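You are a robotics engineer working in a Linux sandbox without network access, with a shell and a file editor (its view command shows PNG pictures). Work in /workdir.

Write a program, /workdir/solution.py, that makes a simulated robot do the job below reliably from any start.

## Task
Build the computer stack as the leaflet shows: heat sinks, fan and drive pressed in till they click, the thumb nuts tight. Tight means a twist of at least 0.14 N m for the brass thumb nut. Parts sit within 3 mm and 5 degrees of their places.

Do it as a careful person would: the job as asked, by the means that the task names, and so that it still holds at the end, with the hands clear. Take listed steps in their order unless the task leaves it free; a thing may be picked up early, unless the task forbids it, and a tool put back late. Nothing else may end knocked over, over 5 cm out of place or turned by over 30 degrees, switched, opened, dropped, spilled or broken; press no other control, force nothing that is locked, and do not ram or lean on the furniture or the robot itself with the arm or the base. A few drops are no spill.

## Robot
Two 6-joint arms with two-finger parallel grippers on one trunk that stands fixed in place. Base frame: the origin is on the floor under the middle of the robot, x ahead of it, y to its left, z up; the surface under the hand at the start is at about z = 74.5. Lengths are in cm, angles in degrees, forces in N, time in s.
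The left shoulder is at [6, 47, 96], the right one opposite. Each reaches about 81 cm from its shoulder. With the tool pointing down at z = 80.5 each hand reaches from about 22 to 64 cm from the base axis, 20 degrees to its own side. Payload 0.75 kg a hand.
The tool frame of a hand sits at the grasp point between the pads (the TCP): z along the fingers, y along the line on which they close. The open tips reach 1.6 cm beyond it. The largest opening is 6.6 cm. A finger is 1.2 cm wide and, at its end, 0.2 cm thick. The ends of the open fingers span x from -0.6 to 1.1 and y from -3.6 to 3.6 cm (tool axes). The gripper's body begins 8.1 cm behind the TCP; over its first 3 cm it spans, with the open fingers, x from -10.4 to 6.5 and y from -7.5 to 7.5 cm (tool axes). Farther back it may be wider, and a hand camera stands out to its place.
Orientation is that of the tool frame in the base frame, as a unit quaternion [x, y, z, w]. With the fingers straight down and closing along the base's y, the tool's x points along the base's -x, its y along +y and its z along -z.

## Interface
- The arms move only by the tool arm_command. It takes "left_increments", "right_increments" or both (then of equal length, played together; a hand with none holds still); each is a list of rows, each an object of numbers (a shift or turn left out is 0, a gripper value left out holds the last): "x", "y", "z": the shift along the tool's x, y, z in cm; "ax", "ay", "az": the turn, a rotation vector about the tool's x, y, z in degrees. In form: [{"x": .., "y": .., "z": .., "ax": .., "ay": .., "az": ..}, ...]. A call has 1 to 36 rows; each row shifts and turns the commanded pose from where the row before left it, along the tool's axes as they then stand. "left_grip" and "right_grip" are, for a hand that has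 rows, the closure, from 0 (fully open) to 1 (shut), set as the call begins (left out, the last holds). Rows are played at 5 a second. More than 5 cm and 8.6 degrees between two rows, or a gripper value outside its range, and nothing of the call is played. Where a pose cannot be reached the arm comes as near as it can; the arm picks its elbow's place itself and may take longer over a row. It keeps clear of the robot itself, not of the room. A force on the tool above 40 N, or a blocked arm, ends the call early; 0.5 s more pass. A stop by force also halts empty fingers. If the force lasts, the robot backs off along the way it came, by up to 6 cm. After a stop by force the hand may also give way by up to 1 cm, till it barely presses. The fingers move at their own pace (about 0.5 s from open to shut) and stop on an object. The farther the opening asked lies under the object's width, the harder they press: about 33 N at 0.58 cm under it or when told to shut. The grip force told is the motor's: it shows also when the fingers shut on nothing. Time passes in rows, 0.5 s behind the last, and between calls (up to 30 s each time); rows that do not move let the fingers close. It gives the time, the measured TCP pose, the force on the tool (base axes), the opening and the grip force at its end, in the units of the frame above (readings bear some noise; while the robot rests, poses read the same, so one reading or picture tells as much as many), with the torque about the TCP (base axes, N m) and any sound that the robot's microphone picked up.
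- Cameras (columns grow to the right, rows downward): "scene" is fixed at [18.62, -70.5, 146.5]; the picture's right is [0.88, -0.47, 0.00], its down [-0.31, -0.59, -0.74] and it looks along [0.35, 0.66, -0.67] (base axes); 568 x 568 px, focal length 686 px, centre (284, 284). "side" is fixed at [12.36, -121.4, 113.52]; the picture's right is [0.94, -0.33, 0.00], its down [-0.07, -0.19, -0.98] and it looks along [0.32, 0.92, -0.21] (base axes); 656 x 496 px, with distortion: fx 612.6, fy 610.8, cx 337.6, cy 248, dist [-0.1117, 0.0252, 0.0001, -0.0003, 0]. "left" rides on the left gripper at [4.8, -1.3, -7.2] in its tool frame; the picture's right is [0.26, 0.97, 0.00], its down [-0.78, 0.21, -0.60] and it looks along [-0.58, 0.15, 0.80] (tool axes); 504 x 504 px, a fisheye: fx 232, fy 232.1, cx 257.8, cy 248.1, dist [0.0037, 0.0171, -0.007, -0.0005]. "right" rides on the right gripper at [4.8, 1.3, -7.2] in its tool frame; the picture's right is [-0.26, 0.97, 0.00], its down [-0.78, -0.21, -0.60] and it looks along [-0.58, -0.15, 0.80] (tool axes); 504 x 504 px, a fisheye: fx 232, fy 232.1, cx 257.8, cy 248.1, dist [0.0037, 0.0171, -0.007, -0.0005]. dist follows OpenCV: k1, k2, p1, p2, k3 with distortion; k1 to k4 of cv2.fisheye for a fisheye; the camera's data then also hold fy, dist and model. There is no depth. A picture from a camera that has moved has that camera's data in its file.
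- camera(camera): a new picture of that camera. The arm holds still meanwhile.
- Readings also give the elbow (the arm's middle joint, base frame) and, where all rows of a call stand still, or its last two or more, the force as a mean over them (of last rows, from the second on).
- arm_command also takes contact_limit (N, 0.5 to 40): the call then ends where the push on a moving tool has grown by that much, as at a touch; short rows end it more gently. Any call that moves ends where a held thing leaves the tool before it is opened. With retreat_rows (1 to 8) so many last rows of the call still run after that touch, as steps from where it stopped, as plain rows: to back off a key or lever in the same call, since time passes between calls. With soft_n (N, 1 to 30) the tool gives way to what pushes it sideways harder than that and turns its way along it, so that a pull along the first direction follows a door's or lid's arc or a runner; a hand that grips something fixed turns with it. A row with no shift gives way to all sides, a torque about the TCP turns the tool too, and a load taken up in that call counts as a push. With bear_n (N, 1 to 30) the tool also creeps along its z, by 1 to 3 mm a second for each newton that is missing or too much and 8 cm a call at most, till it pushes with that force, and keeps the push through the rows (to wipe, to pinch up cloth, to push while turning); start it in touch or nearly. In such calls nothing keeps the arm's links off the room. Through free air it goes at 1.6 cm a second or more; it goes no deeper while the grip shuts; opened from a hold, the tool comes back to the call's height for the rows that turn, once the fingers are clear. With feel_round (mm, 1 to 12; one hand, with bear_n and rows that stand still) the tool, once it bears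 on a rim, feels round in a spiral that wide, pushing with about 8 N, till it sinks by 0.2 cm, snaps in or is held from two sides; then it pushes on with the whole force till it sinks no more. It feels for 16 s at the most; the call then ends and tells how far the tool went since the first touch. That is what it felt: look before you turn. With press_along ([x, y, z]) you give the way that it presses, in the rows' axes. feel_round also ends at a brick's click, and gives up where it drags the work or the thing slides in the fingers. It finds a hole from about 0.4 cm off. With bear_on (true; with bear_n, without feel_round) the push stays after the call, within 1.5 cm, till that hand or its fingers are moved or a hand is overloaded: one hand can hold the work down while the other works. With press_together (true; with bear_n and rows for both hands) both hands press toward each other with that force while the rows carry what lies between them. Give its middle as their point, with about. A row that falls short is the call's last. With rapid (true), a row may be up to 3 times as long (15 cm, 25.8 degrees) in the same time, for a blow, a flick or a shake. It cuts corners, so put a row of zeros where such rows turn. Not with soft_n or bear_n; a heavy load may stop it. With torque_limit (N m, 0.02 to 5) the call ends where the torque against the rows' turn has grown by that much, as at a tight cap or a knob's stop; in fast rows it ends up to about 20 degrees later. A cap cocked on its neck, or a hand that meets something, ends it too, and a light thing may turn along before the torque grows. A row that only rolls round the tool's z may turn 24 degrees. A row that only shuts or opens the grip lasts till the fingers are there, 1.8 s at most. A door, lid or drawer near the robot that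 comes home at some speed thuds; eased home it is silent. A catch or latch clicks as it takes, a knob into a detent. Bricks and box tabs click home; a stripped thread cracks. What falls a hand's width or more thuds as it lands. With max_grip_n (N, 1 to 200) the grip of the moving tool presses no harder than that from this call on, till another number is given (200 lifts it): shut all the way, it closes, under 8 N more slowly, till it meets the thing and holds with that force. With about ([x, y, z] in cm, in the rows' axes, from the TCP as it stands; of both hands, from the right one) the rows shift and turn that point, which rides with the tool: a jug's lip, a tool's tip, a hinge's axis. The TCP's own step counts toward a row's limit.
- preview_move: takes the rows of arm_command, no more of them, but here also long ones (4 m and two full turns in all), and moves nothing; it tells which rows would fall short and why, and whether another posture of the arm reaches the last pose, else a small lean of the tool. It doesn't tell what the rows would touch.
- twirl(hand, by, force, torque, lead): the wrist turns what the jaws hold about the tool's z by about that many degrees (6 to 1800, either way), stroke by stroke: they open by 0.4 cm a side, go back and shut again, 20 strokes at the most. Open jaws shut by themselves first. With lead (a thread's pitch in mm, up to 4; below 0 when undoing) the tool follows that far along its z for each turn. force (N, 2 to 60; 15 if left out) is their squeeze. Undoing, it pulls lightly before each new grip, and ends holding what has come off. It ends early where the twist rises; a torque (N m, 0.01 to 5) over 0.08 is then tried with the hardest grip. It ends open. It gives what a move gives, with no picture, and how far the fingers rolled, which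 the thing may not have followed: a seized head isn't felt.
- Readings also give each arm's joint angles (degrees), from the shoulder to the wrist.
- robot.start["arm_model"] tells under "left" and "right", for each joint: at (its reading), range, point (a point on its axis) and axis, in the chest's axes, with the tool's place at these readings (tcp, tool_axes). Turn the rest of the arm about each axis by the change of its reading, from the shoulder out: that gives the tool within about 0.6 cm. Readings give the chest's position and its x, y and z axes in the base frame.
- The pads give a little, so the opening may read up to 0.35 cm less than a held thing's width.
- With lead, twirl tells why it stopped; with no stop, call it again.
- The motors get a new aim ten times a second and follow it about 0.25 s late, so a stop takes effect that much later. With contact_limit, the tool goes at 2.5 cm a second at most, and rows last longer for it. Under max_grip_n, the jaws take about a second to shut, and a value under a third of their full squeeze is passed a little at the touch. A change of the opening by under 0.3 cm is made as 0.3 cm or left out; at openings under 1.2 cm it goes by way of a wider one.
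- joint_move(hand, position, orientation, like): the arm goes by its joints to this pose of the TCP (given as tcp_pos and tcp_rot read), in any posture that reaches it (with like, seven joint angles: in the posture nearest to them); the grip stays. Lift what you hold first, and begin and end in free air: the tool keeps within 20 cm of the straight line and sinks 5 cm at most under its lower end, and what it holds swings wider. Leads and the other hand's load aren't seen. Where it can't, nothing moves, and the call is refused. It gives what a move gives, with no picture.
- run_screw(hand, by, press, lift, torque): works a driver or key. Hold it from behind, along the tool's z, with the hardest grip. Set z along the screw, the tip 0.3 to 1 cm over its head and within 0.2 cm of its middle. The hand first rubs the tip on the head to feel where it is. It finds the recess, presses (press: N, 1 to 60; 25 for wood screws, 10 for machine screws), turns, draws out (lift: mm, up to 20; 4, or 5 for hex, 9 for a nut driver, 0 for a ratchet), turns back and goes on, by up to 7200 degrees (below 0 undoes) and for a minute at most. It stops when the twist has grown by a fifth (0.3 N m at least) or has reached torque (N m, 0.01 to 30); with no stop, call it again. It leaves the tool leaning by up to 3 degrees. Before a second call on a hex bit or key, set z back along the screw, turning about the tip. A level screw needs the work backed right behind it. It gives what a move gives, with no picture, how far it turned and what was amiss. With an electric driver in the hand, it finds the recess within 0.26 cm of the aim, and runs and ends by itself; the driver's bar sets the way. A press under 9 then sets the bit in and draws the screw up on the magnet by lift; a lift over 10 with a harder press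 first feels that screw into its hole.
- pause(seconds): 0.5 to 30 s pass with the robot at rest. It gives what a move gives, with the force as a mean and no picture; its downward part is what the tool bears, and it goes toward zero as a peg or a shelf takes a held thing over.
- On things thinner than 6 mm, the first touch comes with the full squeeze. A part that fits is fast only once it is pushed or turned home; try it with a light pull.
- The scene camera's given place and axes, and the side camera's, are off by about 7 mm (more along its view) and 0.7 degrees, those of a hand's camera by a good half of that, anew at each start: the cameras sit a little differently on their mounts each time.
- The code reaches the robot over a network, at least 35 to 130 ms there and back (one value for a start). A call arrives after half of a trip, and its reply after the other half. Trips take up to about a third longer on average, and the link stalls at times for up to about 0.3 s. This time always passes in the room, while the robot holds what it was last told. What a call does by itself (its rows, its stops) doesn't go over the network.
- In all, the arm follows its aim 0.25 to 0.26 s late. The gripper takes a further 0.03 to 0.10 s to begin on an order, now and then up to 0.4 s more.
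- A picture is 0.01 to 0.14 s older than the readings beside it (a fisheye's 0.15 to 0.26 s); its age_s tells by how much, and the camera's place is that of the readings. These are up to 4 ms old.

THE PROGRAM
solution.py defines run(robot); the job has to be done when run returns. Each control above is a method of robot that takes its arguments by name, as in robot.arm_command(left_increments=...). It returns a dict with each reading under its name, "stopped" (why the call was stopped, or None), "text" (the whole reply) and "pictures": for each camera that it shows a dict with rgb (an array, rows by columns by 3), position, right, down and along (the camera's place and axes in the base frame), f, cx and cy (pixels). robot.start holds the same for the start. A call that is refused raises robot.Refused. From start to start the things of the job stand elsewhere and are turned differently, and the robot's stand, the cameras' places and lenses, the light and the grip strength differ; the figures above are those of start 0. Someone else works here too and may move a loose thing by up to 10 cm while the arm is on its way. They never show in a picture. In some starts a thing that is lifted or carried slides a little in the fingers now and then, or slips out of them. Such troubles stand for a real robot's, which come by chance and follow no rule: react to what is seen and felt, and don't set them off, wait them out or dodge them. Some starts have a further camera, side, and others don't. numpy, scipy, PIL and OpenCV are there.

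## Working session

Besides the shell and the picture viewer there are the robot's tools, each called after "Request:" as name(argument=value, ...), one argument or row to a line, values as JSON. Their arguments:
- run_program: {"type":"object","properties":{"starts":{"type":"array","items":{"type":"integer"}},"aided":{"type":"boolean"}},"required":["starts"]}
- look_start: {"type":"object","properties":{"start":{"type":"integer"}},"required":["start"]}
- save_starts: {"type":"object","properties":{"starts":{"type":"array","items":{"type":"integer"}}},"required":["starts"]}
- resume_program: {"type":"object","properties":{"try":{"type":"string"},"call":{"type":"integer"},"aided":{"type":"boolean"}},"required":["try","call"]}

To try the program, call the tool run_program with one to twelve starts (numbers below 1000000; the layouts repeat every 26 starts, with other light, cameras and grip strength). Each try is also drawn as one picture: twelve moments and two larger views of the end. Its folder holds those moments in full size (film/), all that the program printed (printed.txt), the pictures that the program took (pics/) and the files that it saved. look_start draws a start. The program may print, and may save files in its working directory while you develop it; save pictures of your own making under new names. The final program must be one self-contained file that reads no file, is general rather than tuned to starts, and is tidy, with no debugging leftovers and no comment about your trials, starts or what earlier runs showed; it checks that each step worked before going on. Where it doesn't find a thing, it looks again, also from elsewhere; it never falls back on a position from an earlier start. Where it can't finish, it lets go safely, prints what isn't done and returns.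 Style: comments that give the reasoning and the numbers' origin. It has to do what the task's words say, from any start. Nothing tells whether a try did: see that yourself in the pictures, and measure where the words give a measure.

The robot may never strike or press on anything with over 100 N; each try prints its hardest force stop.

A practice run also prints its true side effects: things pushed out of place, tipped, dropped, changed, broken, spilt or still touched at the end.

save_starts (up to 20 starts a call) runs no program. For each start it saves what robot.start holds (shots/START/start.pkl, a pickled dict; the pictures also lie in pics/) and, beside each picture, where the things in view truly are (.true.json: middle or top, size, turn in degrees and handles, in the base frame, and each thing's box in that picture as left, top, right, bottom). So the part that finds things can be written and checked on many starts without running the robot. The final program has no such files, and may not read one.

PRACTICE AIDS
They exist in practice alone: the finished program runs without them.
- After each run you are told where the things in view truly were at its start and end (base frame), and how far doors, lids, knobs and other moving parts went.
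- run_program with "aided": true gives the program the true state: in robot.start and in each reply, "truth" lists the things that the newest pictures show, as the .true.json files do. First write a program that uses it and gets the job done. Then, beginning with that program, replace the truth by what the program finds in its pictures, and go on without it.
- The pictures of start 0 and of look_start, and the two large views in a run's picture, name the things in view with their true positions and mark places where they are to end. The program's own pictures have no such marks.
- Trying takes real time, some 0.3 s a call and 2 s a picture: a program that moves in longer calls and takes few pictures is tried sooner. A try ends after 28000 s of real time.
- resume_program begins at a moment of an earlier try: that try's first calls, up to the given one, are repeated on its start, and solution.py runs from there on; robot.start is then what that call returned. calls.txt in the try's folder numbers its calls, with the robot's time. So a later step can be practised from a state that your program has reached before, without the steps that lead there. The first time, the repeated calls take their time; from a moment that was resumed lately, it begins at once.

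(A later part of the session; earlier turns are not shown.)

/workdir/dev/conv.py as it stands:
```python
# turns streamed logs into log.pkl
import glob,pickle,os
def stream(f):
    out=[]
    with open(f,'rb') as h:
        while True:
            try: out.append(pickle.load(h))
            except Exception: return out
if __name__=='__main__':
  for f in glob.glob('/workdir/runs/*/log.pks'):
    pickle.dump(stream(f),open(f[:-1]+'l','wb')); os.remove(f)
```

```bash
cd /workdir; python dev/conv.py 2>&1 | tail -1; awk '/step 14/{f=1} f' runs/045_start174/notes.txt | grep -E " (grasp|trouble|closed|DROP|TRUTH|call arm_command stopped|load)" | cut -c1-120 | head -44; echo; awk '/step 7/{f=1} f' runs/045_start179/notes.txt | grep -E " (grasp|trouble|closed|DROP|TRUTH|load|seat|new add|move|track frame)" | awk 'NR>18' | cut -c1-120 | head -44
```

```text
673 t1181 grasp left top panel [47.73 19.   75.83] 0.05 0.08
677 t1187 closed 5.77 5.90 [ 0.04 -0.07  0.03][ 0.1 -0.1  0.2] True
679 t1188 load top panel sup 0.75 exp 274 sur 1 [ 0.04 -0.    0.06][-0.6 -0.  -0. ] [0.34 0.01 1.33]
680 t1193 DROP top panel [40.72 17.42 82.65] 0.65
684 t1196 TRUTH [([41.5, 17.9, 75.4], 16)]
686 t1198 trouble the top panel slipped out of the fingers
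690 t1205 grasp left top panel [40.9  18.24 75.38] 19.54 10.42
695 t1213 call arm_command stopped in row 5 (left hand): the force on the tool passed its limit at 40 N (the readings ar
697 t1216 trouble the arm was stopped
700 t1225 grasp left top panel [40.93 18.2  75.37] 24.27 10.56
704 t1232 closed 6.61 5.90 [0. 0. 0.][0. 0. 0.] False
707 t1236 trouble the fingers missed the top panel
734 t1296 grasp left top panel [40.99 18.16 75.39] 34.35 10.63
739 t1304 closed 6.61 5.90 [0. 0. 0.][0. 0. 0.] False
742 t1308 trouble the fingers missed the top panel
745 t1317 grasp left top panel [41.19 17.97 75.38] 38.78 10.68
749 t1324 closed 6.61 5.90 [0. 0. 0.][0. 0. 0.] False
752 t1328 trouble the fingers missed the top panel
754 t1330 grasp left top panel [41.19 17.95 75.38] 49.20 10.68
758 t1337 closed 6.61 5.90 [0. 0. 0.][0. 0. 0.] False
761 t1340 trouble the fingers missed the top panel
763 t1349 grasp left top panel [41.35 17.82 75.38] 50.05 10.69
769 t1358 closed 6.61 5.90 [0. 0. 0.][0. 0. 0.] False
772 t1362 trouble the fingers missed the top panel
798 t1413 grasp left top panel [41.39 17.77 75.39] 61.99 18.76
801 t1419 call arm_command stopped in row 5 (left hand): the force on the tool passed its limit at 40 N (the readings ar
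803 t1422 trouble the arm was stopped
806 t1432 grasp left top panel [41.4  17.75 75.38] 61.25 11.20
810 t1439 closed 6.61 5.90 [0. 0. 0.][0. 0. 0.] False
813 t1442 trouble the fingers missed the top panel
815 t1451 grasp left top panel [41.49 17.64 75.37] 56.20 11.33
819 t1458 closed 6.61 5.90 [0. 0. 0.][0. 0. 0.] False
822 t1462 trouble the fingers missed the top panel

307 t506 move left [-0.09  0.01 -0.19] 0.00 [-6.9, 2.0, 1.8] 6.57
308 t506 track frame sup 0.63 exp 353 sur 6 True
308 t506 grasp left add-on board [39.96 31.76 74.98] 12.60 3.97
309 t508 move left [-0.11 -0.01 -0.15] 0.00 [-8.1, 2.9, 2.6] 6.57
310 t510 move left [ 0.09 -0.09  0.09] 0.00 [3.5, -1.2, 2.4] 6.57
311 t511 move left [-0.05  0.06  0.09] 0.00 [-2.5, 0.0, 2.2] 6.57
312 t512 move left [ 0.08 -0.02 -0.12] 0.00 [0.7, -0.3, 3.7] 6.57
313 t513 closed 3.51 3.60 [-0.04  0.06  0.04][ 0.2  0.  -0.2] True
314 t515 move left [ 0.03  0.07 -0.08] 0.00 [0.4, 0.6, -7.3] 3.51
315 t515 load add-on board sup 0.77 exp 360 sur 5 [-0.15 -0.01 -0.03][-1.   0.   0.3] [-0.31  0.02  1.86]
315 t515 seat add-on board 3.27
316 t521 move left [ 0.03  0.02 -0.18] 0.00 [-1.6, 0.9, 1.6] 3.51
317 t521 track frame sup 0.69 exp 571 sur 3 True
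317 t521 load add-on board sup 0.77 exp 359 sur 0 [-0.   -0.    0.01][-0.1 -0.   0. ] [-0.31  0.02  1.87]
318 t525 move left [-0.14  0.11 -0.07] 0.00 [-4.2, 2.9, 0.4] 0.00
319 t526 move left [-0.1   0.11 -0.15] 0.00 [-0.4, 0.5, -5.6] 0.00
320 t527 trouble the add-on board slipped out of the fingers
321 t530 move left [-0.12  0.06  0.05] 0.00 [7.1, -4.8, -1.3] 6.57
322 t530 track frame sup 0.33 exp 829 sur 2 False
323 t537 move left [ 0.03  0.08 -0.09] 0.00 [-8.0, 6.8, -0.9] 6.57
324 t537 track frame sup 0.30 exp 941 sur 3 False
326 t550 move left [-0.01 -0.05 -0.15] 0.00 [-6.6, 3.8, -0.8] 6.57
327 t550 track frame sup 0.46 exp 940 sur 1 True
327 t550 new add-on board sup 0.30 exp 432 sur 14 0.00 -79.09 [37.05 17.7  77.39]
329 t562 move left [0.06 0.07 0.22] 0.00 [2.2, -0.7, -4.3] 6.57
331 t566 move left [-0.09  0.04  0.06] 0.00 [7.9, -2.2, 1.1] 6.57
333 t568 move left [-0.03 -0.07 -0.33] 0.00 [-8.5, 2.6, -1.9] 6.57
335 t570 move left [ 0.15 -0.14 -0.03] 0.00 [-9.9, 1.7, -1.8] 6.57
337 t573 move left [0.05 0.12 0.06] 0.00 [-12.7, 9.6, -3.6] 6.57
339 t575 move left [-0.08  0.14 -0.2 ] 0.00 [5.8, -5.3, -1.3] 6.57
341 t579 move left [ 0.02 -0.16  0.15] 0.00 [6.8, -0.9, 2.4] 6.57
342 t583 move right [-0.15 -0.02 -0.42] 0.00 [-6.6, -11.1, -2.8] 6.60
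344 t585 move right [ 0.15 -0.03  0.1 ] 0.00 [8.4, 7.2, 1.0] 6.60
346 t587 move right [-0.07  0.17 -0.15] 0.00 [-9.4, -6.3, -1.7] 6.60
348 t589 move right [ 0.05 -0.01  0.09] 0.00 [-10.4, -6.1, -1.4] 6.60
350 t592 move right [-0.09  0.01 -0.01] 0.00 [-14.9, -15.5, -4.0] 6.60
351 t592 track frame sup 0.42 exp 780 sur 1 True
351 t592 new add-on board sup 0.42 exp 349 sur 31 0.00 -76.89 [41.17 20.33 78.38]
351 t592 track frame sup 0.46 exp 681 sur 3 True
351 t592 track frame sup 0.35 exp 911 sur 1 False
351 t592 track frame sup 0.86 exp 73 sur 2 True
351 t592 track frame sup 0.75 exp 389 sur 3 True
351 t592 track frame sup 0.34 exp 882 sur 28 False
351 t592 track frame sup 0.50 exp 786 sur 5 True
```

```bash
cd /workdir && cat src/f_finder.py | sed -n 60,311p
```

```text
        # Shadows are wide and soft, so darkness is judged against a median over 14 cm.
        coarse = (np.where(self.free, value, 1)[::5, ::5].clip(0, 1.1) * 200).astype(np.uint8)
        around = cv2.resize(cv2.medianBlur(coarse, min(2 * int(1.4 * self.scale) + 1, 61)),
                            value.shape) / 200
        coloured = self.free & (saturation > 0.27) & (saturation * value > 0.12)
        self.classes = {name: coloured & (self.hue > low) & (self.hue <= high)
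                        for name, low, high in (("warm", 12, 72), ("red", -18, 12),
                                                ("blue", -170, -125), ("purple", -110, -35))}
        self.classes["dark"] = self.free & (value < 0.62 * around) & ~coloured
        if floor:
            # It is also dark beyond the table's edge.
            self.classes["dark"] &= at_cells(floor.top, ground)
        self.slope = np.dstack([cv2.Sobel(np.log(value + 0.15), -1, *order, scale=1 / 8)
                                for order in ((1, 0), (0, 1))]) * opened(self.free, 2)[..., None]
        self.steepness = np.linalg.norm(self.slope, axis=-1)
        self.classes["striped"] = self._striped() & ~coloured
        self.bare = self._bare()

    def pixels(self, points):
        below = np.maximum(self.eye[2] - points[..., 2:], 1)
        return self.HALF + self.FOCAL * (points[..., :2] - self.eye[:2]) / below

    def places(self, pixels, height):
        """Where the pixels' rays meet a level above the table."""
        flat = (pixels - self.HALF) / self.FOCAL * (self.eye[2] - TABLE - height) + self.eye[:2]
        return np.concatenate([flat, np.full_like(flat[..., :1], TABLE + height)], -1)

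    def _striped(self):
        """Fields of parallel lines, such as the panel's slots."""
        x, y = (self.slope / (self.steepness[..., None] + 0.02)).transpose(2, 0, 1)
        xx, xy, yy = (cv2.GaussianBlur(product, (0, 0), 0.35 * self.scale)
                      for product in (x * x, x * y, y * y))
        aligned = np.hypot(xx - yy, 2 * xy)
        return opened((aligned > 0.6 * (xx + yy)) & (aligned > 0.2), 1.1 * self.scale)

    def _bare(self):
        """Large even areas of the table's colour.

        The white peg plate is too bright for it, or in a shadow, brighter than the table beside it.
        """
        even = self.grey & (cv2.blur(self.steepness, (3, 3)) < 0.035)
        _, labels, stats, _ = cv2.connectedComponentsWithStats(opened(even, 1).astype(np.uint8))
        sizes, bare = stats[1:, cv2.CC_STAT_AREA], np.zeros_like(even)
        square = np.ones((int(3 * self.scale),) * 2, np.uint8)
        for label in 1 + np.argsort(-sizes)[:np.count_nonzero(sizes > 40 * self.scale ** 2)]:
            area = labels == label
            inner, outer = (mask & (cv2.dilate(other.astype(np.uint8), square) > 0)
                            for mask, other in ((area, bare), (bare, area)))
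            stands_out = inner.any() and outer.any() and (
                np.median(self.value[inner]) > 1.14 * np.median(self.value[outer]))
            if 0.5 < np.median(self.value[area]) < 1.2 and not stands_out:
                bare |= area
        return bare

    def silhouette(self, model, where):
        image = np.zeros(self.free.shape, np.uint8)
        for corners in model.corners():
            fill_hull(image, self.pixels(apply(where, corners)))
        return image > 0

    def mask(self, kind, hidden, upset):
        """The pixels of a kind's class, closed over the gaps that fins and sockets leave."""
        gap = 0.6 if kind in (MAIN, ADDON) else 0.25
        # The drive's underside is black.
        mask = self.classes[kind.colour] | self.classes["dark"] & (upset and kind is DRIVE)
        return opened(closed(mask & ~hidden, gap * self.scale), 1).astype(np.uint8)

    def blobs(self, kind, hidden, upset):
        count, labels, stats, _ = cv2.connectedComponentsWithStats(self.mask(kind, hidden, upset))
        return [Blob(self, labels == label) for label in range(1, count)
                if stats[label, cv2.CC_STAT_AREA] > 0.8 * self.scale ** 2]


class Blob:
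    """A patch of one class in an overhead view."""

    def __init__(self, overhead, mask):
        self.overhead, self.mask = overhead, mask
        self.pixels = cv2.findNonZero(mask.astype(np.uint8))[:, 0].astype(np.float32)
        self.hue = np.median(overhead.hue[mask])
        self.hull = cv2.convexHull(self.pixels)[:, 0]
        self.area = cv2.contourArea(self.hull) / overhead.scale ** 2

    def rectangle(self, height):
        """The middle, heading, length and width of the rectangle round it on a level."""
        flat = self.overhead.places(self.hull, height)[:, :2].astype(np.float32)
        middle, sides, angle = cv2.minAreaRect(flat)
        return (np.r_[middle, TABLE + height], angle + 90 * (sides[1] > sides[0]),
                max(sides), min(sides))

    def overlap(self, model, where, visible):
        """Shared over joint area of its hull and a model's visible silhouette."""
        shape = self.overhead.silhouette(model, where)
        own = fill_hull(np.zeros(shape.shape, np.uint8), self.hull) > 0
        if np.count_nonzero(shape & visible) < 0.7 * np.count_nonzero(shape):
            return 0.0
        return np.count_nonzero(shape & own & visible) / np.count_nonzero((shape | own) & visible)


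def frame_guesses(blob):
    """The orange stripe is 13.2 x 0.7 cm; the plate lies to either side of it."""
    middle, yaw, long, wide = blob.rectangle(PLATE_TOP)
    if not (8 < long < 16 and wide < 3):
        return []
    # Brass studs may widen the blob, but most of its pixels are the stripe's.
    along = pose(about_z(yaw), middle)
    across = apply(inverse(along), blob.overhead.places(blob.pixels, PLATE_TOP))[:, 1]
    return [along @ pose(about_z(flip), (0, np.median(across), 0)) @ shift(0, 3.645, -PLATE_TOP)
            for flip in (0, 180)]


def leanings(tilt):
    """The rotations by an angle about eight level axes."""
    return [turn(about_z(way) @ (tilt * DEG, 0, 0)) for way in range(0, 360, 45 if tilt else 360)]


def board_guesses(kind, blob, tilt):
    """The purple board shows whole, the panel by its field of slots (7.3 x 3.3 cm)."""
    middle, yaw, long, wide = blob.rectangle(max(RACK, 5.5 * np.sin(tilt * DEG)))
    longs, wides = ((9, 15), (4.5, 8)) if kind is ADDON else ((5, 14), (2.2, 7.5))
    if not (longs[0] < long < longs[1] and wides[0] < wide < wides[1]):
        return []
    return [pose(about_z(yaw + flip) @ leaning, middle)
            for flip in range(0, kind.period, 180) for leaning in leanings(tilt)]


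def main_guesses(blob, tilt):
    """The main board may lean on something, and may form one blob with a dark neighbour."""
    level = max(0.6, 3.3 * np.sin(tilt * DEG))
    middle, yaw, long, wide = blob.rectangle(level + 0.3)
    if not (6.5 < long < 16 and 3.8 < wide < 12):
        return []
    return [pose(about_z(yaw + spin) @ leaning, middle - 0.3 * UP)
            for spin in range(0, 360, 18) for leaning in leanings(tilt)]


def part_guesses(kind, blob, visible, up=UP, tilt=0):
    """The resting poses whose silhouettes cover the blob best, if they do so well."""
    rest = swing(up, UP)
    width, depth, height = np.abs(rest) @ kind.size
    if not (0.5 * width * depth < blob.area
            < 1.3 * (width * depth + 1.5 * height * np.hypot(width, depth))):
        return []
    moments = cv2.moments(blob.hull)
    middle = blob.overhead.places(np.array([moments["m10"], moments["m01"]]) / moments["m00"],
                                  (height + width * np.sin(tilt * DEG)) / 2)
    guesses = [kind.placed(about_z(yaw) @ leaning @ rest, middle) for leaning in leanings(tilt)
               for yaw in range(0, max(kind.period, 1) if up[2] else 180, 10)]
    overlaps = np.array([blob.overlap(kind.model, guess, visible) for guess in guesses])
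    return [guesses[k] for k in np.argsort(-overlaps)[:12 if tilt else 1] if overlaps[k] > 0.55]


def best_fit(overhead, model, guesses, doubt):
    """The best fit from among some guesses, or None."""
    to_camera = inverse(overhead.camera)
    fits = [Fit(overhead.view.picture, model, to_camera @ guess, in_own_axes(doubt, guess))
            for guess in guesses]
    if len(fits) > 6:
        fits = sorted(fits, key=lambda fit: -fit.candidates(1)[0][0])[:6]
    return max((fit.search() for fit in fits), key=lambda fit: fit.merit, default=None)


def any_rests(kind, middle):
    """Poses about a middle: on each side, level or aslant, and 15 degrees apart."""
    ups = [UP, AXES[0]] + [-UP] * (kind not in SPACERS) + [AXES[1]] * (kind is DRIVE)
    for up in ups:
        yaws = range(0, max(kind.period, 1) if up[2] else 180 if kind in SPACERS else 360, 15)
        tilts = leanings(0) + leanings(18) * bool(up[2] or kind is not FAN)
        yield [kind.placed(leaning @ about_z(yaw) @ swing(up, UP), middle)
               for yaw in yaws for leaning in tilts]


def fit_to_all(views, model, where, covers):
    """A pose that is known but for its distance in the first view, fitted to all in turn.

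    Returns the pose and its mean support in a second round.
    """
    ray = inverse(where)[:3, :3] @ unit(where[:3, 3] - views[0].camera[:3, 3])
    doubt, supports = spread(0.1, 5) + block_diag(np.outer(ray, ray), np.zeros((3, 3))), []
    for view in 2 * [*views[1:], views[0]]:
        to_camera = inverse(view.camera)
        fit = Fit(view.picture, model, to_camera @ where, doubt + spread(0.05, 0.5),
                  [(other, to_camera @ at) for other, at in covers]).search()
        where, doubt = view.camera @ fit.pose, fit.covariance
        supports.append(fit.support)
    return where, np.mean(supports[len(views):])


def face_score(kind, fit):
    """How well the faces that show are patterned or plain as they should be, from -1 to 1."""
    # The brightness varies by under 8 percent along a plain row, and mostly by over 20 across
    # pins. The fan's label is some four times as bright as its frame, its bare hub up to 1.4.
    limit, scores = 0.55 if kind is FAN else 0.12, []
    for row, normal, patterned in probes(kind):
        points = apply(fit.pose, row)
        pixels = fit.picture.project(points)
        if unit(points[0]) @ fit.pose[:3, :3] @ normal < -0.3 and fit.picture.is_free(pixels).all():
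            grey = fit.picture.colours(pixels[None])[0].mean(1)
            roughness = np.sqrt(np.mean((grey[2:] - grey[:-2]) ** 2)) / (grey.mean() + 10)
            scores.append(min(roughness / limit - 1, 1) * (1 if patterned else -1))
    return sum(scores) / (len(scores) + 2)


def other_side_up(view, thing, covers):
    """The pose on another of its sides if that suits a close view clearly better, else None."""
    kind, to_camera = thing.kind, inverse(view.camera)
    if kind is NUT and not thing.lying and to_camera[2, 2] < -0.94:
        # Straight below the camera, its collar drowns in the glare.
        return None
    covers, results = [(model, to_camera @ where) for model, where in covers], []
    yaws = {DRIVE: (0, 90), NUT: (0, 30, 60)}.get(kind, [0])
    for axis, yaw in product(np.roll(AXES, -2, 0), yaws):
        turned = about_z(yaw) @ thing.pose[:3, :3] @ swing(UP, axis)
        rise = (kind.height(upward(pose(turned))) - thing.height) / 2
        guess = kind.placed(turned, thing.middle + rise * UP)
        fit = Fit(view.picture, TUMBLED[kind], to_camera @ guess,
                  in_own_axes(spread([0.25, 0.25, 0.1], [1, 1, 6]), guess), covers).search()
        results.append((fit.support + 0.4 * face_score(kind, fit), fit.support,
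                        at_height(view.camera @ fit.pose, guess[2, 3])))
    NOTE("sides", kind.name, str([round(float(r[0]), 2) for r in results]))  #DEV
    score, support, where = max(results, key=lambda result: result[0])
    return where if score > results[0][0] + 0.04 and support > 0.35 else None


def recognise(kind, model, blob, visible, upset):
    """The best fit of a kind to a blob, or None. An upset part may lie on its side or aslant."""
    if not kind.hues[0] <= blob.hue <= kind.hues[1]:
        return None
    if kind is FRAME:
        rounds, doubt = [frame_guesses(blob)], spread([1.0, 0.3, 0.5], [3, 3, 2])
    elif kind is MAIN:
        rounds, doubt = [main_guesses(blob, tilt) for tilt in (0, 15, 30)], spread(0.6, [6, 6, 4])
    elif kind in BOARDS:
        rounds = [board_guesses(kind, blob, tilt) for tilt in (0, 11, 22, 35)]
        doubt = spread([0.8, 0.4, 0.8], [4, 4, 4])
    else:
        rests = [(UP, 0), (AXES[0], 0)] + {FAN: [(UP, 24)], DRIVE: [
            (-UP, 0), (AXES[1], 0), (UP, 24)]}.get(kind, [])
        rounds = (part_guesses(kind, blob, visible, *rest) for rest in rests[:5 if upset else 1])
        doubt = spread(0.25, [2.5, 2.5, 7])
    # The likelier poses come first, and a later one has to fit clearly better.
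    best, record = None, -np.inf
    for guesses in filter(None, rounds):
        fit = best_fit(blob.overhead, as_it_rests(kind, model, guesses[0]), guesses, doubt)
        # A nut's edges fit it fairly on any side, but only the right one covers its blob.
        overlap = blob.overlap(kind.model, blob.overhead.camera @ fit.pose, visible) if (
            kind is NUT) else 1.0
        if fit.support + 2 * overlap > record + 0.1:
            best, record = fit, fit.support + 2 * overlap
        if fit is best and fit.support > 0.62 and overlap > 0.8:
            break
    return best
```

```bash
cd /workdir && cat solution.py | head -20 && wc -l src/*.py && ls /tmp/src_045 | head -20 && ls runs 2>/dev/null | tail -5; ls -d */ | head -20
```

```text
DROPS={'main board':.8,'add-on board':.9,'top panel':1,'fan':.3,'drive':.3,'large heat sink':.3,'small heat sink':.3,'thumb nut':.2,'any':.06}
exec(open('/workdir/dev/harness.py').read())
   108 src/a_geometry.py
   388 src/b_picture.py
   247 src/c_models.py
   256 src/d_arm.py
   198 src/e_map.py
   311 src/f_finder.py
   356 src/g_scene.py
   438 src/h_plan.py
   297 src/i_hands.py
   405 src/j_job.py
  3004 total
a_geometry.py
b_picture.py
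c_models.py
d_arm.py
doc.txt
e_map.py
f_finder.py
g_scene.py
h_plan.py
i_hands.py
j_job.py
045_start176
045_start177
045_start178
045_start179
045_start180
__pycache__/
dev/
pics/
runs/
shots/
src/
start0/
v/
```

```bash
cd /workdir && cat src/g_scene.py
```

```text
# ---------------------------------------------------------------------------
# The scene: the table's top and the things on it
# ---------------------------------------------------------------------------

CELL = 0.25
GRID = np.dstack([*np.meshgrid(np.arange(16, 92, CELL), np.arange(-56, 72, CELL))])
NOWHERE = np.zeros(GRID.shape[:2], bool)
NUDGE = spread([0.6, 0.6, 0.02], [0.1, 0.1, 5])


def cells(points):
    return (np.asarray(points)[..., :2] - GRID[0, 0]) / CELL


def at_cells(layer, points):
    index = np.clip(np.rint(cells(points)), 0, np.array(layer.shape[1::-1]) - 1).astype(int)
    return layer[index[..., 1], index[..., 0]]


def raise_heights(heights, model, where):
    """Enters a model's solids into a layer of heights above the table."""
    for corners in model.corners():
        corners = apply(where, corners)
        first = np.maximum(np.floor(cells(corners).min(0)), 0).astype(int)
        last = np.ceil(cells(corners).max(0)).astype(int) + 1
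        window = heights[first[1]:max(last[1], 0), first[0]:max(last[0], 0)]
        if window.size:
            inside = fill_hull(np.zeros(window.shape, np.uint8), cells(corners) - first)
            np.maximum(window, inside * (corners[:, 2].max() - TABLE), out=window)
    return heights


def footprint(thing):
    return raise_heights(np.zeros(NOWHERE.shape, np.float32), thing.model, thing.pose) > 0


class Floor:
    """Where the table is bare, how far this work place reaches and what else stands on it."""

    def __init__(self, views, things):
        bare, white, yellow = np.zeros((3, *GRID.shape[:2]), bool)
        for overhead in map(Overhead, views):
            bare |= self.on_grid(overhead, overhead.bare)
            white |= self.on_grid(overhead, overhead.grey & (overhead.value > 1.2))
            yellow |= self.on_grid(overhead, overhead.classes["warm"])
        leaflet = self._leaflet(bare, white)
        # Yellow tape bounds the work place. It ends 2.5 cm short of the table's edge.
        pieces = ndimage.label(opened(bare & ~yellow & (leaflet == 0), 1.6 / CELL))[0]
        before_robot = pieces[np.abs(GRID - (38, 5)).max(-1) < 12]
        own = np.isin(pieces, before_robot[before_robot > 0])
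        own = fill_hull(np.zeros(own.shape, np.uint8), cells(GRID[own])) > 0
        self.top = fill_hull(np.zeros(own.shape, np.uint8), cells(GRID[pieces > 0])) > 0
        self.top &= ~grown(~self.top, 0.5 / CELL)
        self.station = grown(own, 3.5 / CELL) & (leaflet < 1)
        for thing in things:
            if thing.on_table:
                bare |= grown(footprint(thing), 1.0 / CELL)
        # Whatever else covers the table is the rack or the peg plate, 1.5 cm high at most.
        covered = opened(~np.where(own, bare, closed(bare | yellow, 0.75 / CELL)), 0.3 / CELL)
        # The robot keeps its hands off its stand, up to x = 18.5 and 9.8 cm over the table.
        stand = 9.8 * (GRID[..., 0] < 18.5)
        self.own, self.heights = own, np.max([1.5 * covered, leaflet, stand], 0).astype(np.float32)

    def clear(self, area):
        """Frees an area that has turned out to hold nothing but things of the map."""
        self.heights[area & (self.heights == 1.5)] = 0

    def block(self, place):
        """Enters something unknown that has been felt at a place."""
        near = np.linalg.norm(GRID - place[:2], axis=-1) < 1.5
        self.heights[near] = np.maximum(self.heights[near], 1.6)

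    def shows(self, place, eye):
        """Whether a place of this work place is in sight. The leaflet's drawings pass for parts."""
        ray = np.linspace(place, eye, 40)
        behind = at_cells(self.heights, ray) > np.maximum(ray[:, 2] - TABLE, 2)
        return at_cells(self.station, place) and not behind.any()

    def patches(self):
        """The middles of covered areas that have the size of a small part."""
        labels, count = ndimage.label((self.heights > 0) & self.station)
        areas = [GRID[labels == label] for label in range(1, count + 1)]
        return [np.r_[area.mean(0), TABLE] for area in areas if 1 < len(area) * CELL ** 2 < 30]

    @staticmethod
    def on_grid(overhead, layer):
        source = overhead.pixels(np.dstack([GRID, np.full(GRID.shape[:2], TABLE)]))
        return cv2.remap(layer.astype(np.uint8), source.astype(np.float32), None,
                         cv2.INTER_NEAREST) > 0

    @staticmethod
    def _leaflet(bare, white):
        """The heights of the leaflet: 42 cm wide and 28 high, rising at up to 70 degrees.

        Its foot is the line with bare table before it and white paper behind it.
        """
        offsets = np.dstack([*np.meshgrid(*[np.arange(-92, 93) * CELL] * 2)])
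        best = (-np.inf,)
        for yaw in np.arange(-40, 41, 2.5):
            depth, across = (offsets @ about_z(yaw)[:2, :2]).transpose(2, 0, 1)
            before, behind = ((np.abs(across) < 21) & (np.abs(depth - middle) < 0.75)
                              for middle in (-0.75, 0.75))
            score = sum(cv2.filter2D(layer.astype(np.float32), -1, kernel.astype(np.float32),
                                     borderType=cv2.BORDER_CONSTANT)
                        for layer, kernel in ((bare, before - 1.0 * behind), (white, behind)))
            score[GRID[..., 0] < 45] = 0
            best = max(best, (score.max(), yaw, score.argmax()))
        _, yaw, cell = best
        depth, across = ((GRID - GRID.reshape(-1, 2)[cell]) @ about_z(yaw)[:2, :2]).T
        return (np.clip(2.7 * (depth + 0.3), 0, 28) * (np.abs(across) < 23)).T


class Scene:
    """Keeps the map up to date from the views."""

    def __init__(self, arms):
        self.map, self.floor = Map(arms), None
        self.models = {kind: kind.model for kind in KINDS}
        self.frame_was = None       # its middle, as it was last known
        self.upset = set(SPACERS)   # the kinds of which one may have fallen over
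        self.set_built(0)

    def set_built(self, count):
        """Takes the parts of so many steps into the frame's model."""
        self.built, self.models[FRAME] = count, frame_model()
        self.loose = {kind: kind.count for kind in KINDS}
        for kind, place, _ in STEPS[:count]:
            self.models[FRAME].include(kind.model, *place)
            self.loose[kind] -= 1
        for frame in self.all_of(FRAME):
            frame.model = self.models[FRAME]

    def all_of(self, *kinds):
        return [thing for thing in self.map.things if thing.kind in kinds]

    def lacks(self, kind):
        """Whether a loose thing of this kind isn't on the map."""
        return sum(not thing.misses for thing in self.all_of(kind)) < self.loose[kind]

    def frame_is_lost(self):
        return self.frame_was is not None and self.lacks(FRAME)

    def covers(self, view, place, radius, but=None):
        """The things that may hide some of a ball from the camera."""
        eye = view.camera[:3, 3]
        found = [(view.load.model, view.tool @ view.load.pose)] if view.load else []
        for thing in self.map.things:
            share = np.clip((thing.middle - eye) @ unit(place - eye), 0, length(place - eye))
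            gap = length(eye + share * unit(place - eye) - thing.middle)
            if thing is not but and gap < radius + thing.radius:
                found.append((thing.model, thing.pose))
        return found

    def track(self, view, thing):
        """Finds a known thing again. Returns None if too little of it can show in the view."""
        covers = self.covers(view, thing.middle, thing.radius, thing)
        # The boards have 0.45 mm of play on the posts, which passes for a tilt of the frame.
        play = spread(0, [0.3, 0.3, 0]) * (thing.kind is FRAME and self.built > 0)
        fit = self.map.fit(view, thing, covers, play)
        sighting = fit.sighting()[0]
        if sighting.weights.sum() < min(0.5 * sighting.whole, 70):
            return None
        fit.search()
        # Brass may glare, and the white panel hardly stands out from the frame's white plate.
        least = 0.35 if thing.kind in (NUT, FRAME) else 0.42
        found = fit.support > least and fit.surprise < 16
        if not found or fit.support < 0.6:
            # It may have been nudged, which mustn't be taken for an error of the arm.
            wider = self.map.fit(view, thing, covers, play + NUDGE).search()
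            if wider.support > (fit.support + 0.1 if found else 0.55) and (
                    wider.surprise < (40 if thing.kind is FRAME else 16)):
                self.map.loosen(thing, NUDGE)
                fit, found = wider, True
                NOTE("nudged", thing.kind.name, fit, fit.twist)  #DEV
        NOTE("track", thing.kind.name, fit, found)  #DEV
        if found:
            self.map.accept(view, thing, fit)
        if thing.kind in self.upset & set(TUMBLED) and length(fit.pose[:3, 3]) < 18:
            found |= self._turn_over(view, thing, covers)
        thing.misses = 0 if found else thing.misses + 1
        return bool(found)

    def _turn_over(self, view, thing, covers):
        """Returns whether a fallen part turns out to rest on another side than it seemed."""
        where = other_side_up(view, thing, covers)
        if where is not None:
            NOTE("flipped", thing.kind.name, upward(thing.pose), upward(where))  #DEV
            doubt = spread([0.3, 0.3, self.map.height_doubt(thing)], [0.2, 0.2, 5])
            self.map.remove(thing)
            thing.pose = where
            self.map.add(thing, doubt)
        return where is not None

    def update(self, view, search=False, reach=40):
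        """Tracks the things in view, the large first, as they correct the camera's pose best.

        If one is missing, or on request, the view is searched for things not on the map.
        """
        eye = view.camera[:3, 3]
        for frame in self.all_of(FRAME):
            self.frame_was = frame.middle
        for thing in sorted(self.map.things, key=lambda thing: -thing.radius):
            if length(thing.middle - eye) < reach and self.track(view, thing) is False:
                search = True
        if search:
            self.discover(view)

    def confirm(self, view, thing):
        """Whether a close view shows the thing about where the map has it."""
        thing.misses += 1
        self.update(view, reach=max(24, length(thing.middle - view.camera[:3, 3]) + 1))
        return not thing.misses and thing in self.map.things

    def _forget(self, overhead):
        """A missed thing stays an obstacle until its place is seen bare or it is found anew."""
        for thing in [thing for thing in self.map.things if thing.misses]:
            shape = overhead.silhouette(thing.model, thing.pose)
            if not self.lacks(thing.kind) or (
                    np.count_nonzero(overhead.bare & shape) > 0.75 * np.count_nonzero(shape)):
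                self.map.remove(thing)

    def discover(self, view):
        """Adds the things to the map that the view shows and the map lacks."""
        overhead = Overhead(view, self.floor)
        held = np.zeros_like(overhead.free)
        if view.load:
            held = overhead.silhouette(view.load.model, view.tool @ view.load.pose)
        hidden = held.copy()
        for thing in self.map.things:
            if not thing.misses:
                hidden |= overhead.silhouette(thing.model, thing.pose)
        for kind in KINDS:
            if not self.loose[kind] or (kind.count == 1 and not self.lacks(kind)):
                continue
            upset = kind in self.upset
            # A board that has fallen may lie on top of known things.
            veils = [hidden, held] if upset and kind in BOARDS else [hidden]
            veils = [grown(veil, 0.2 * overhead.scale) for veil in veils]
            for blob in [blob for veil in veils for blob in overhead.blobs(kind, veil, upset)]:
                place = overhead.places(blob.hull.mean(0), 1.0)
                if not self.floor.shows(place, overhead.eye):
                    continue
                visible = overhead.free & ~hidden
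                fit = recognise(kind, self.models[kind], blob, visible, upset)
                if fit is None:
                    continue
                where = overhead.camera @ fit.pose
                overlap = blob.overlap(kind.model, where, visible)
                NOTE("new", kind.name, fit, overlap, blob.hue, where[:3, 3])  #DEV
                # Shadows that pass for parts reach about 0.55 in support and 0.65 in overlap.
                least = 0.5 if kind.colour == "dark" or not upset else 0.4
                if fit.support < (max(least, 1.35 - overlap) if kind in SMALL_PARTS else 0.55):
                    continue
                hidden |= overhead.silhouette(fit.model, where)
                if fit.expected > 0.7 * fit.sighting()[0].whole:
                    self._enter(view, overhead, kind, fit)
                    if kind.count == 1:
                        break
        self._forget(overhead)
        self.floor.clear(Floor.on_grid(overhead, overhead.bare))

    def _enter(self, view, overhead, kind, fit):
        """Puts a newly found thing on the map, resting as it must."""
        where, eye = view.camera @ fit.pose, view.camera[:3, 3]
        shape = overhead.silhouette(kind.model, overhead.camera @ fit.pose)
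        foot = overhead.pixels((overhead.camera @ fit.pose)[:3, 3])
        ring = cv2.circle(np.zeros(shape.shape, np.uint8), np.rint(foot).astype(int).tolist(),
                          round((length(kind.size[:2]) / 2 + 0.8) * overhead.scale), 1, -1) > 0
        ring &= overhead.free & ~grown(shape, 0.5 * overhead.scale)
        share = np.count_nonzero(overhead.bare & ring) / max(ring.sum(), 1)
        NOTE("ring", kind.name, share)  #DEV
        thing, up = Thing(kind, self.models[kind], where), upward(where)
        thing.found_from = eye
        if kind is MAIN or angle_between((overhead.camera @ fit.guess)[:3, :3] @ up, UP) > 5:
            # It may lean on anything.
            doubt = spread([3, 3, 1], 15)
        else:
            # The height that it rests on, and how sure that is. With little bare table round its
            # foot, a part may stand on the peg plate (0.6 cm high) or just beside it.
            level, unsure = (RACK, 0.8) if kind in BOARDS else (0, 0.02) if (
                kind is FRAME or share > 0.7) else (0.6, 0.2) if share < 0.05 else (0.3, 0.3)
            ray, drop = thing.middle - eye, TABLE + level + thing.height / 2 - eye[2]
            thing.pose = kind.placed(swing(where[:3, :3] @ up, UP) @ where[:3, :3],
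                                     eye + ray * drop / ray[2])
            tilt = 3.0 if kind in BOARDS else 0.2
            doubt = spread([3, 3, unsure], [tilt, tilt, 15])
        for lost in [lost for lost in self.map.things if lost.misses]:
            if (lost.kind is kind or lost.kind in SMALL_PARTS) and (
                    length(lost.middle - thing.middle) < 1.5):
                self.map.remove(lost)
        self.map.add(thing, doubt)
        again = self.map.fit(view, thing)
        again.twist = to_twist(inverse(again.guess) @ fit.pose)
        self.map.accept(view, thing, again.refine())
        if thing.on_table:
            self.floor.clear(grown(footprint(thing), 1.0 / CELL))

    def _perches(self, kind, masks, around):
        """Places on top of other things, 1.2 cm apart, where the views show a kind's colour."""
        heights = np.minimum(self.floor.heights, RACK)
        for thing in self.map.things:
            raise_heights(heights, thing.model, thing.pose)
        # Nothing stays on a post or on a rim, but a part may hang over an edge.
        levels = cv2.morphologyEx(heights, cv2.MORPH_OPEN, disc(0.75 / CELL))
        levels = np.where(levels > 0, levels, cv2.dilate(heights.clip(0, RACK), disc(2.0 / CELL)))
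        points = np.dstack([GRID, TABLE + levels + 0.3 + kind.size.min() / 2])
        share = np.mean([cv2.remap(
            cv2.GaussianBlur(np.float32(mask), (0, 0), 0.25 * kind.size[0] * overhead.scale),
            np.float32(overhead.pixels(points)), None, cv2.INTER_LINEAR)
            for overhead, mask in masks.items()], 0)
        share *= (levels > 0) & self.floor.own & (np.linalg.norm(GRID - around[:2], axis=-1) < 13)
        while share.max() > 0.45:
            place = points.reshape(-1, 3)[share.argmax()]
            share[np.linalg.norm(GRID - place[:2], axis=-1) < 1.2] = 0
            yield place

    def rummage(self, kind, views, around):
        """Seeks a part that has fallen onto other things, in several views at once.

        Such a background offers edges for any model, so the colour must be right as well.
        """
        overheads = [Overhead(view, self.floor) for view in views]
        masks = {overhead: overhead.mask(kind, ~overhead.free, True) for overhead in overheads}
        best, record = None, 0
        for place in self._perches(kind, masks, around):
            covers = [(thing.model, thing.pose) for thing in self.map.things
                      if length(thing.middle - place) < thing.radius + 5 and not thing.misses]
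            for guesses in any_rests(kind, place):
                model = as_it_rests(kind, kind.model, guesses[0])
                fit = best_fit(overheads[0], model, guesses, spread([0.35, 0.35, 0.2], 5))
                where, support = fit_to_all(views, model, views[0].camera @ fit.pose, covers)
                thing = Thing(kind, kind.model, where)
                colour = np.concatenate([mask[overhead.silhouette(model, where) & overhead.free]
                                         for overhead, mask in masks.items()] + [[0]]).mean()
                NOTE("perch", kind.name, support, colour, thing.middle, upward(where))  #DEV
                if support > 0.5 and colour > 0.6 and support + colour > record + 0.04 and not any(
                        other.holds(apply(inverse(at), thing.middle)) for other, at in covers):
                    best, record = thing, support + colour
            if record > 1.45:
                break
        if best:
            NOTE("perched", kind.name, record, best.middle, upward(best.pose))  #DEV
            self.map.add(best, spread(0.12, 3))
            self._forget(overheads[0])

    def take_in(self, views):
        """Maps the table and everything on it from a round of views."""
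        self.floor = Floor(views, [])
        for view in views:
            self.update(view, search=True)
            view.picture.gradients.clear()
        # The things have shown how the arms err, so the floor now comes out truer.
        self.floor = Floor(views, self.map.things)
        for thing in list(self.map.things):
            if not self.floor.shows(thing.middle, thing.found_from):
                self.map.remove(thing)
```

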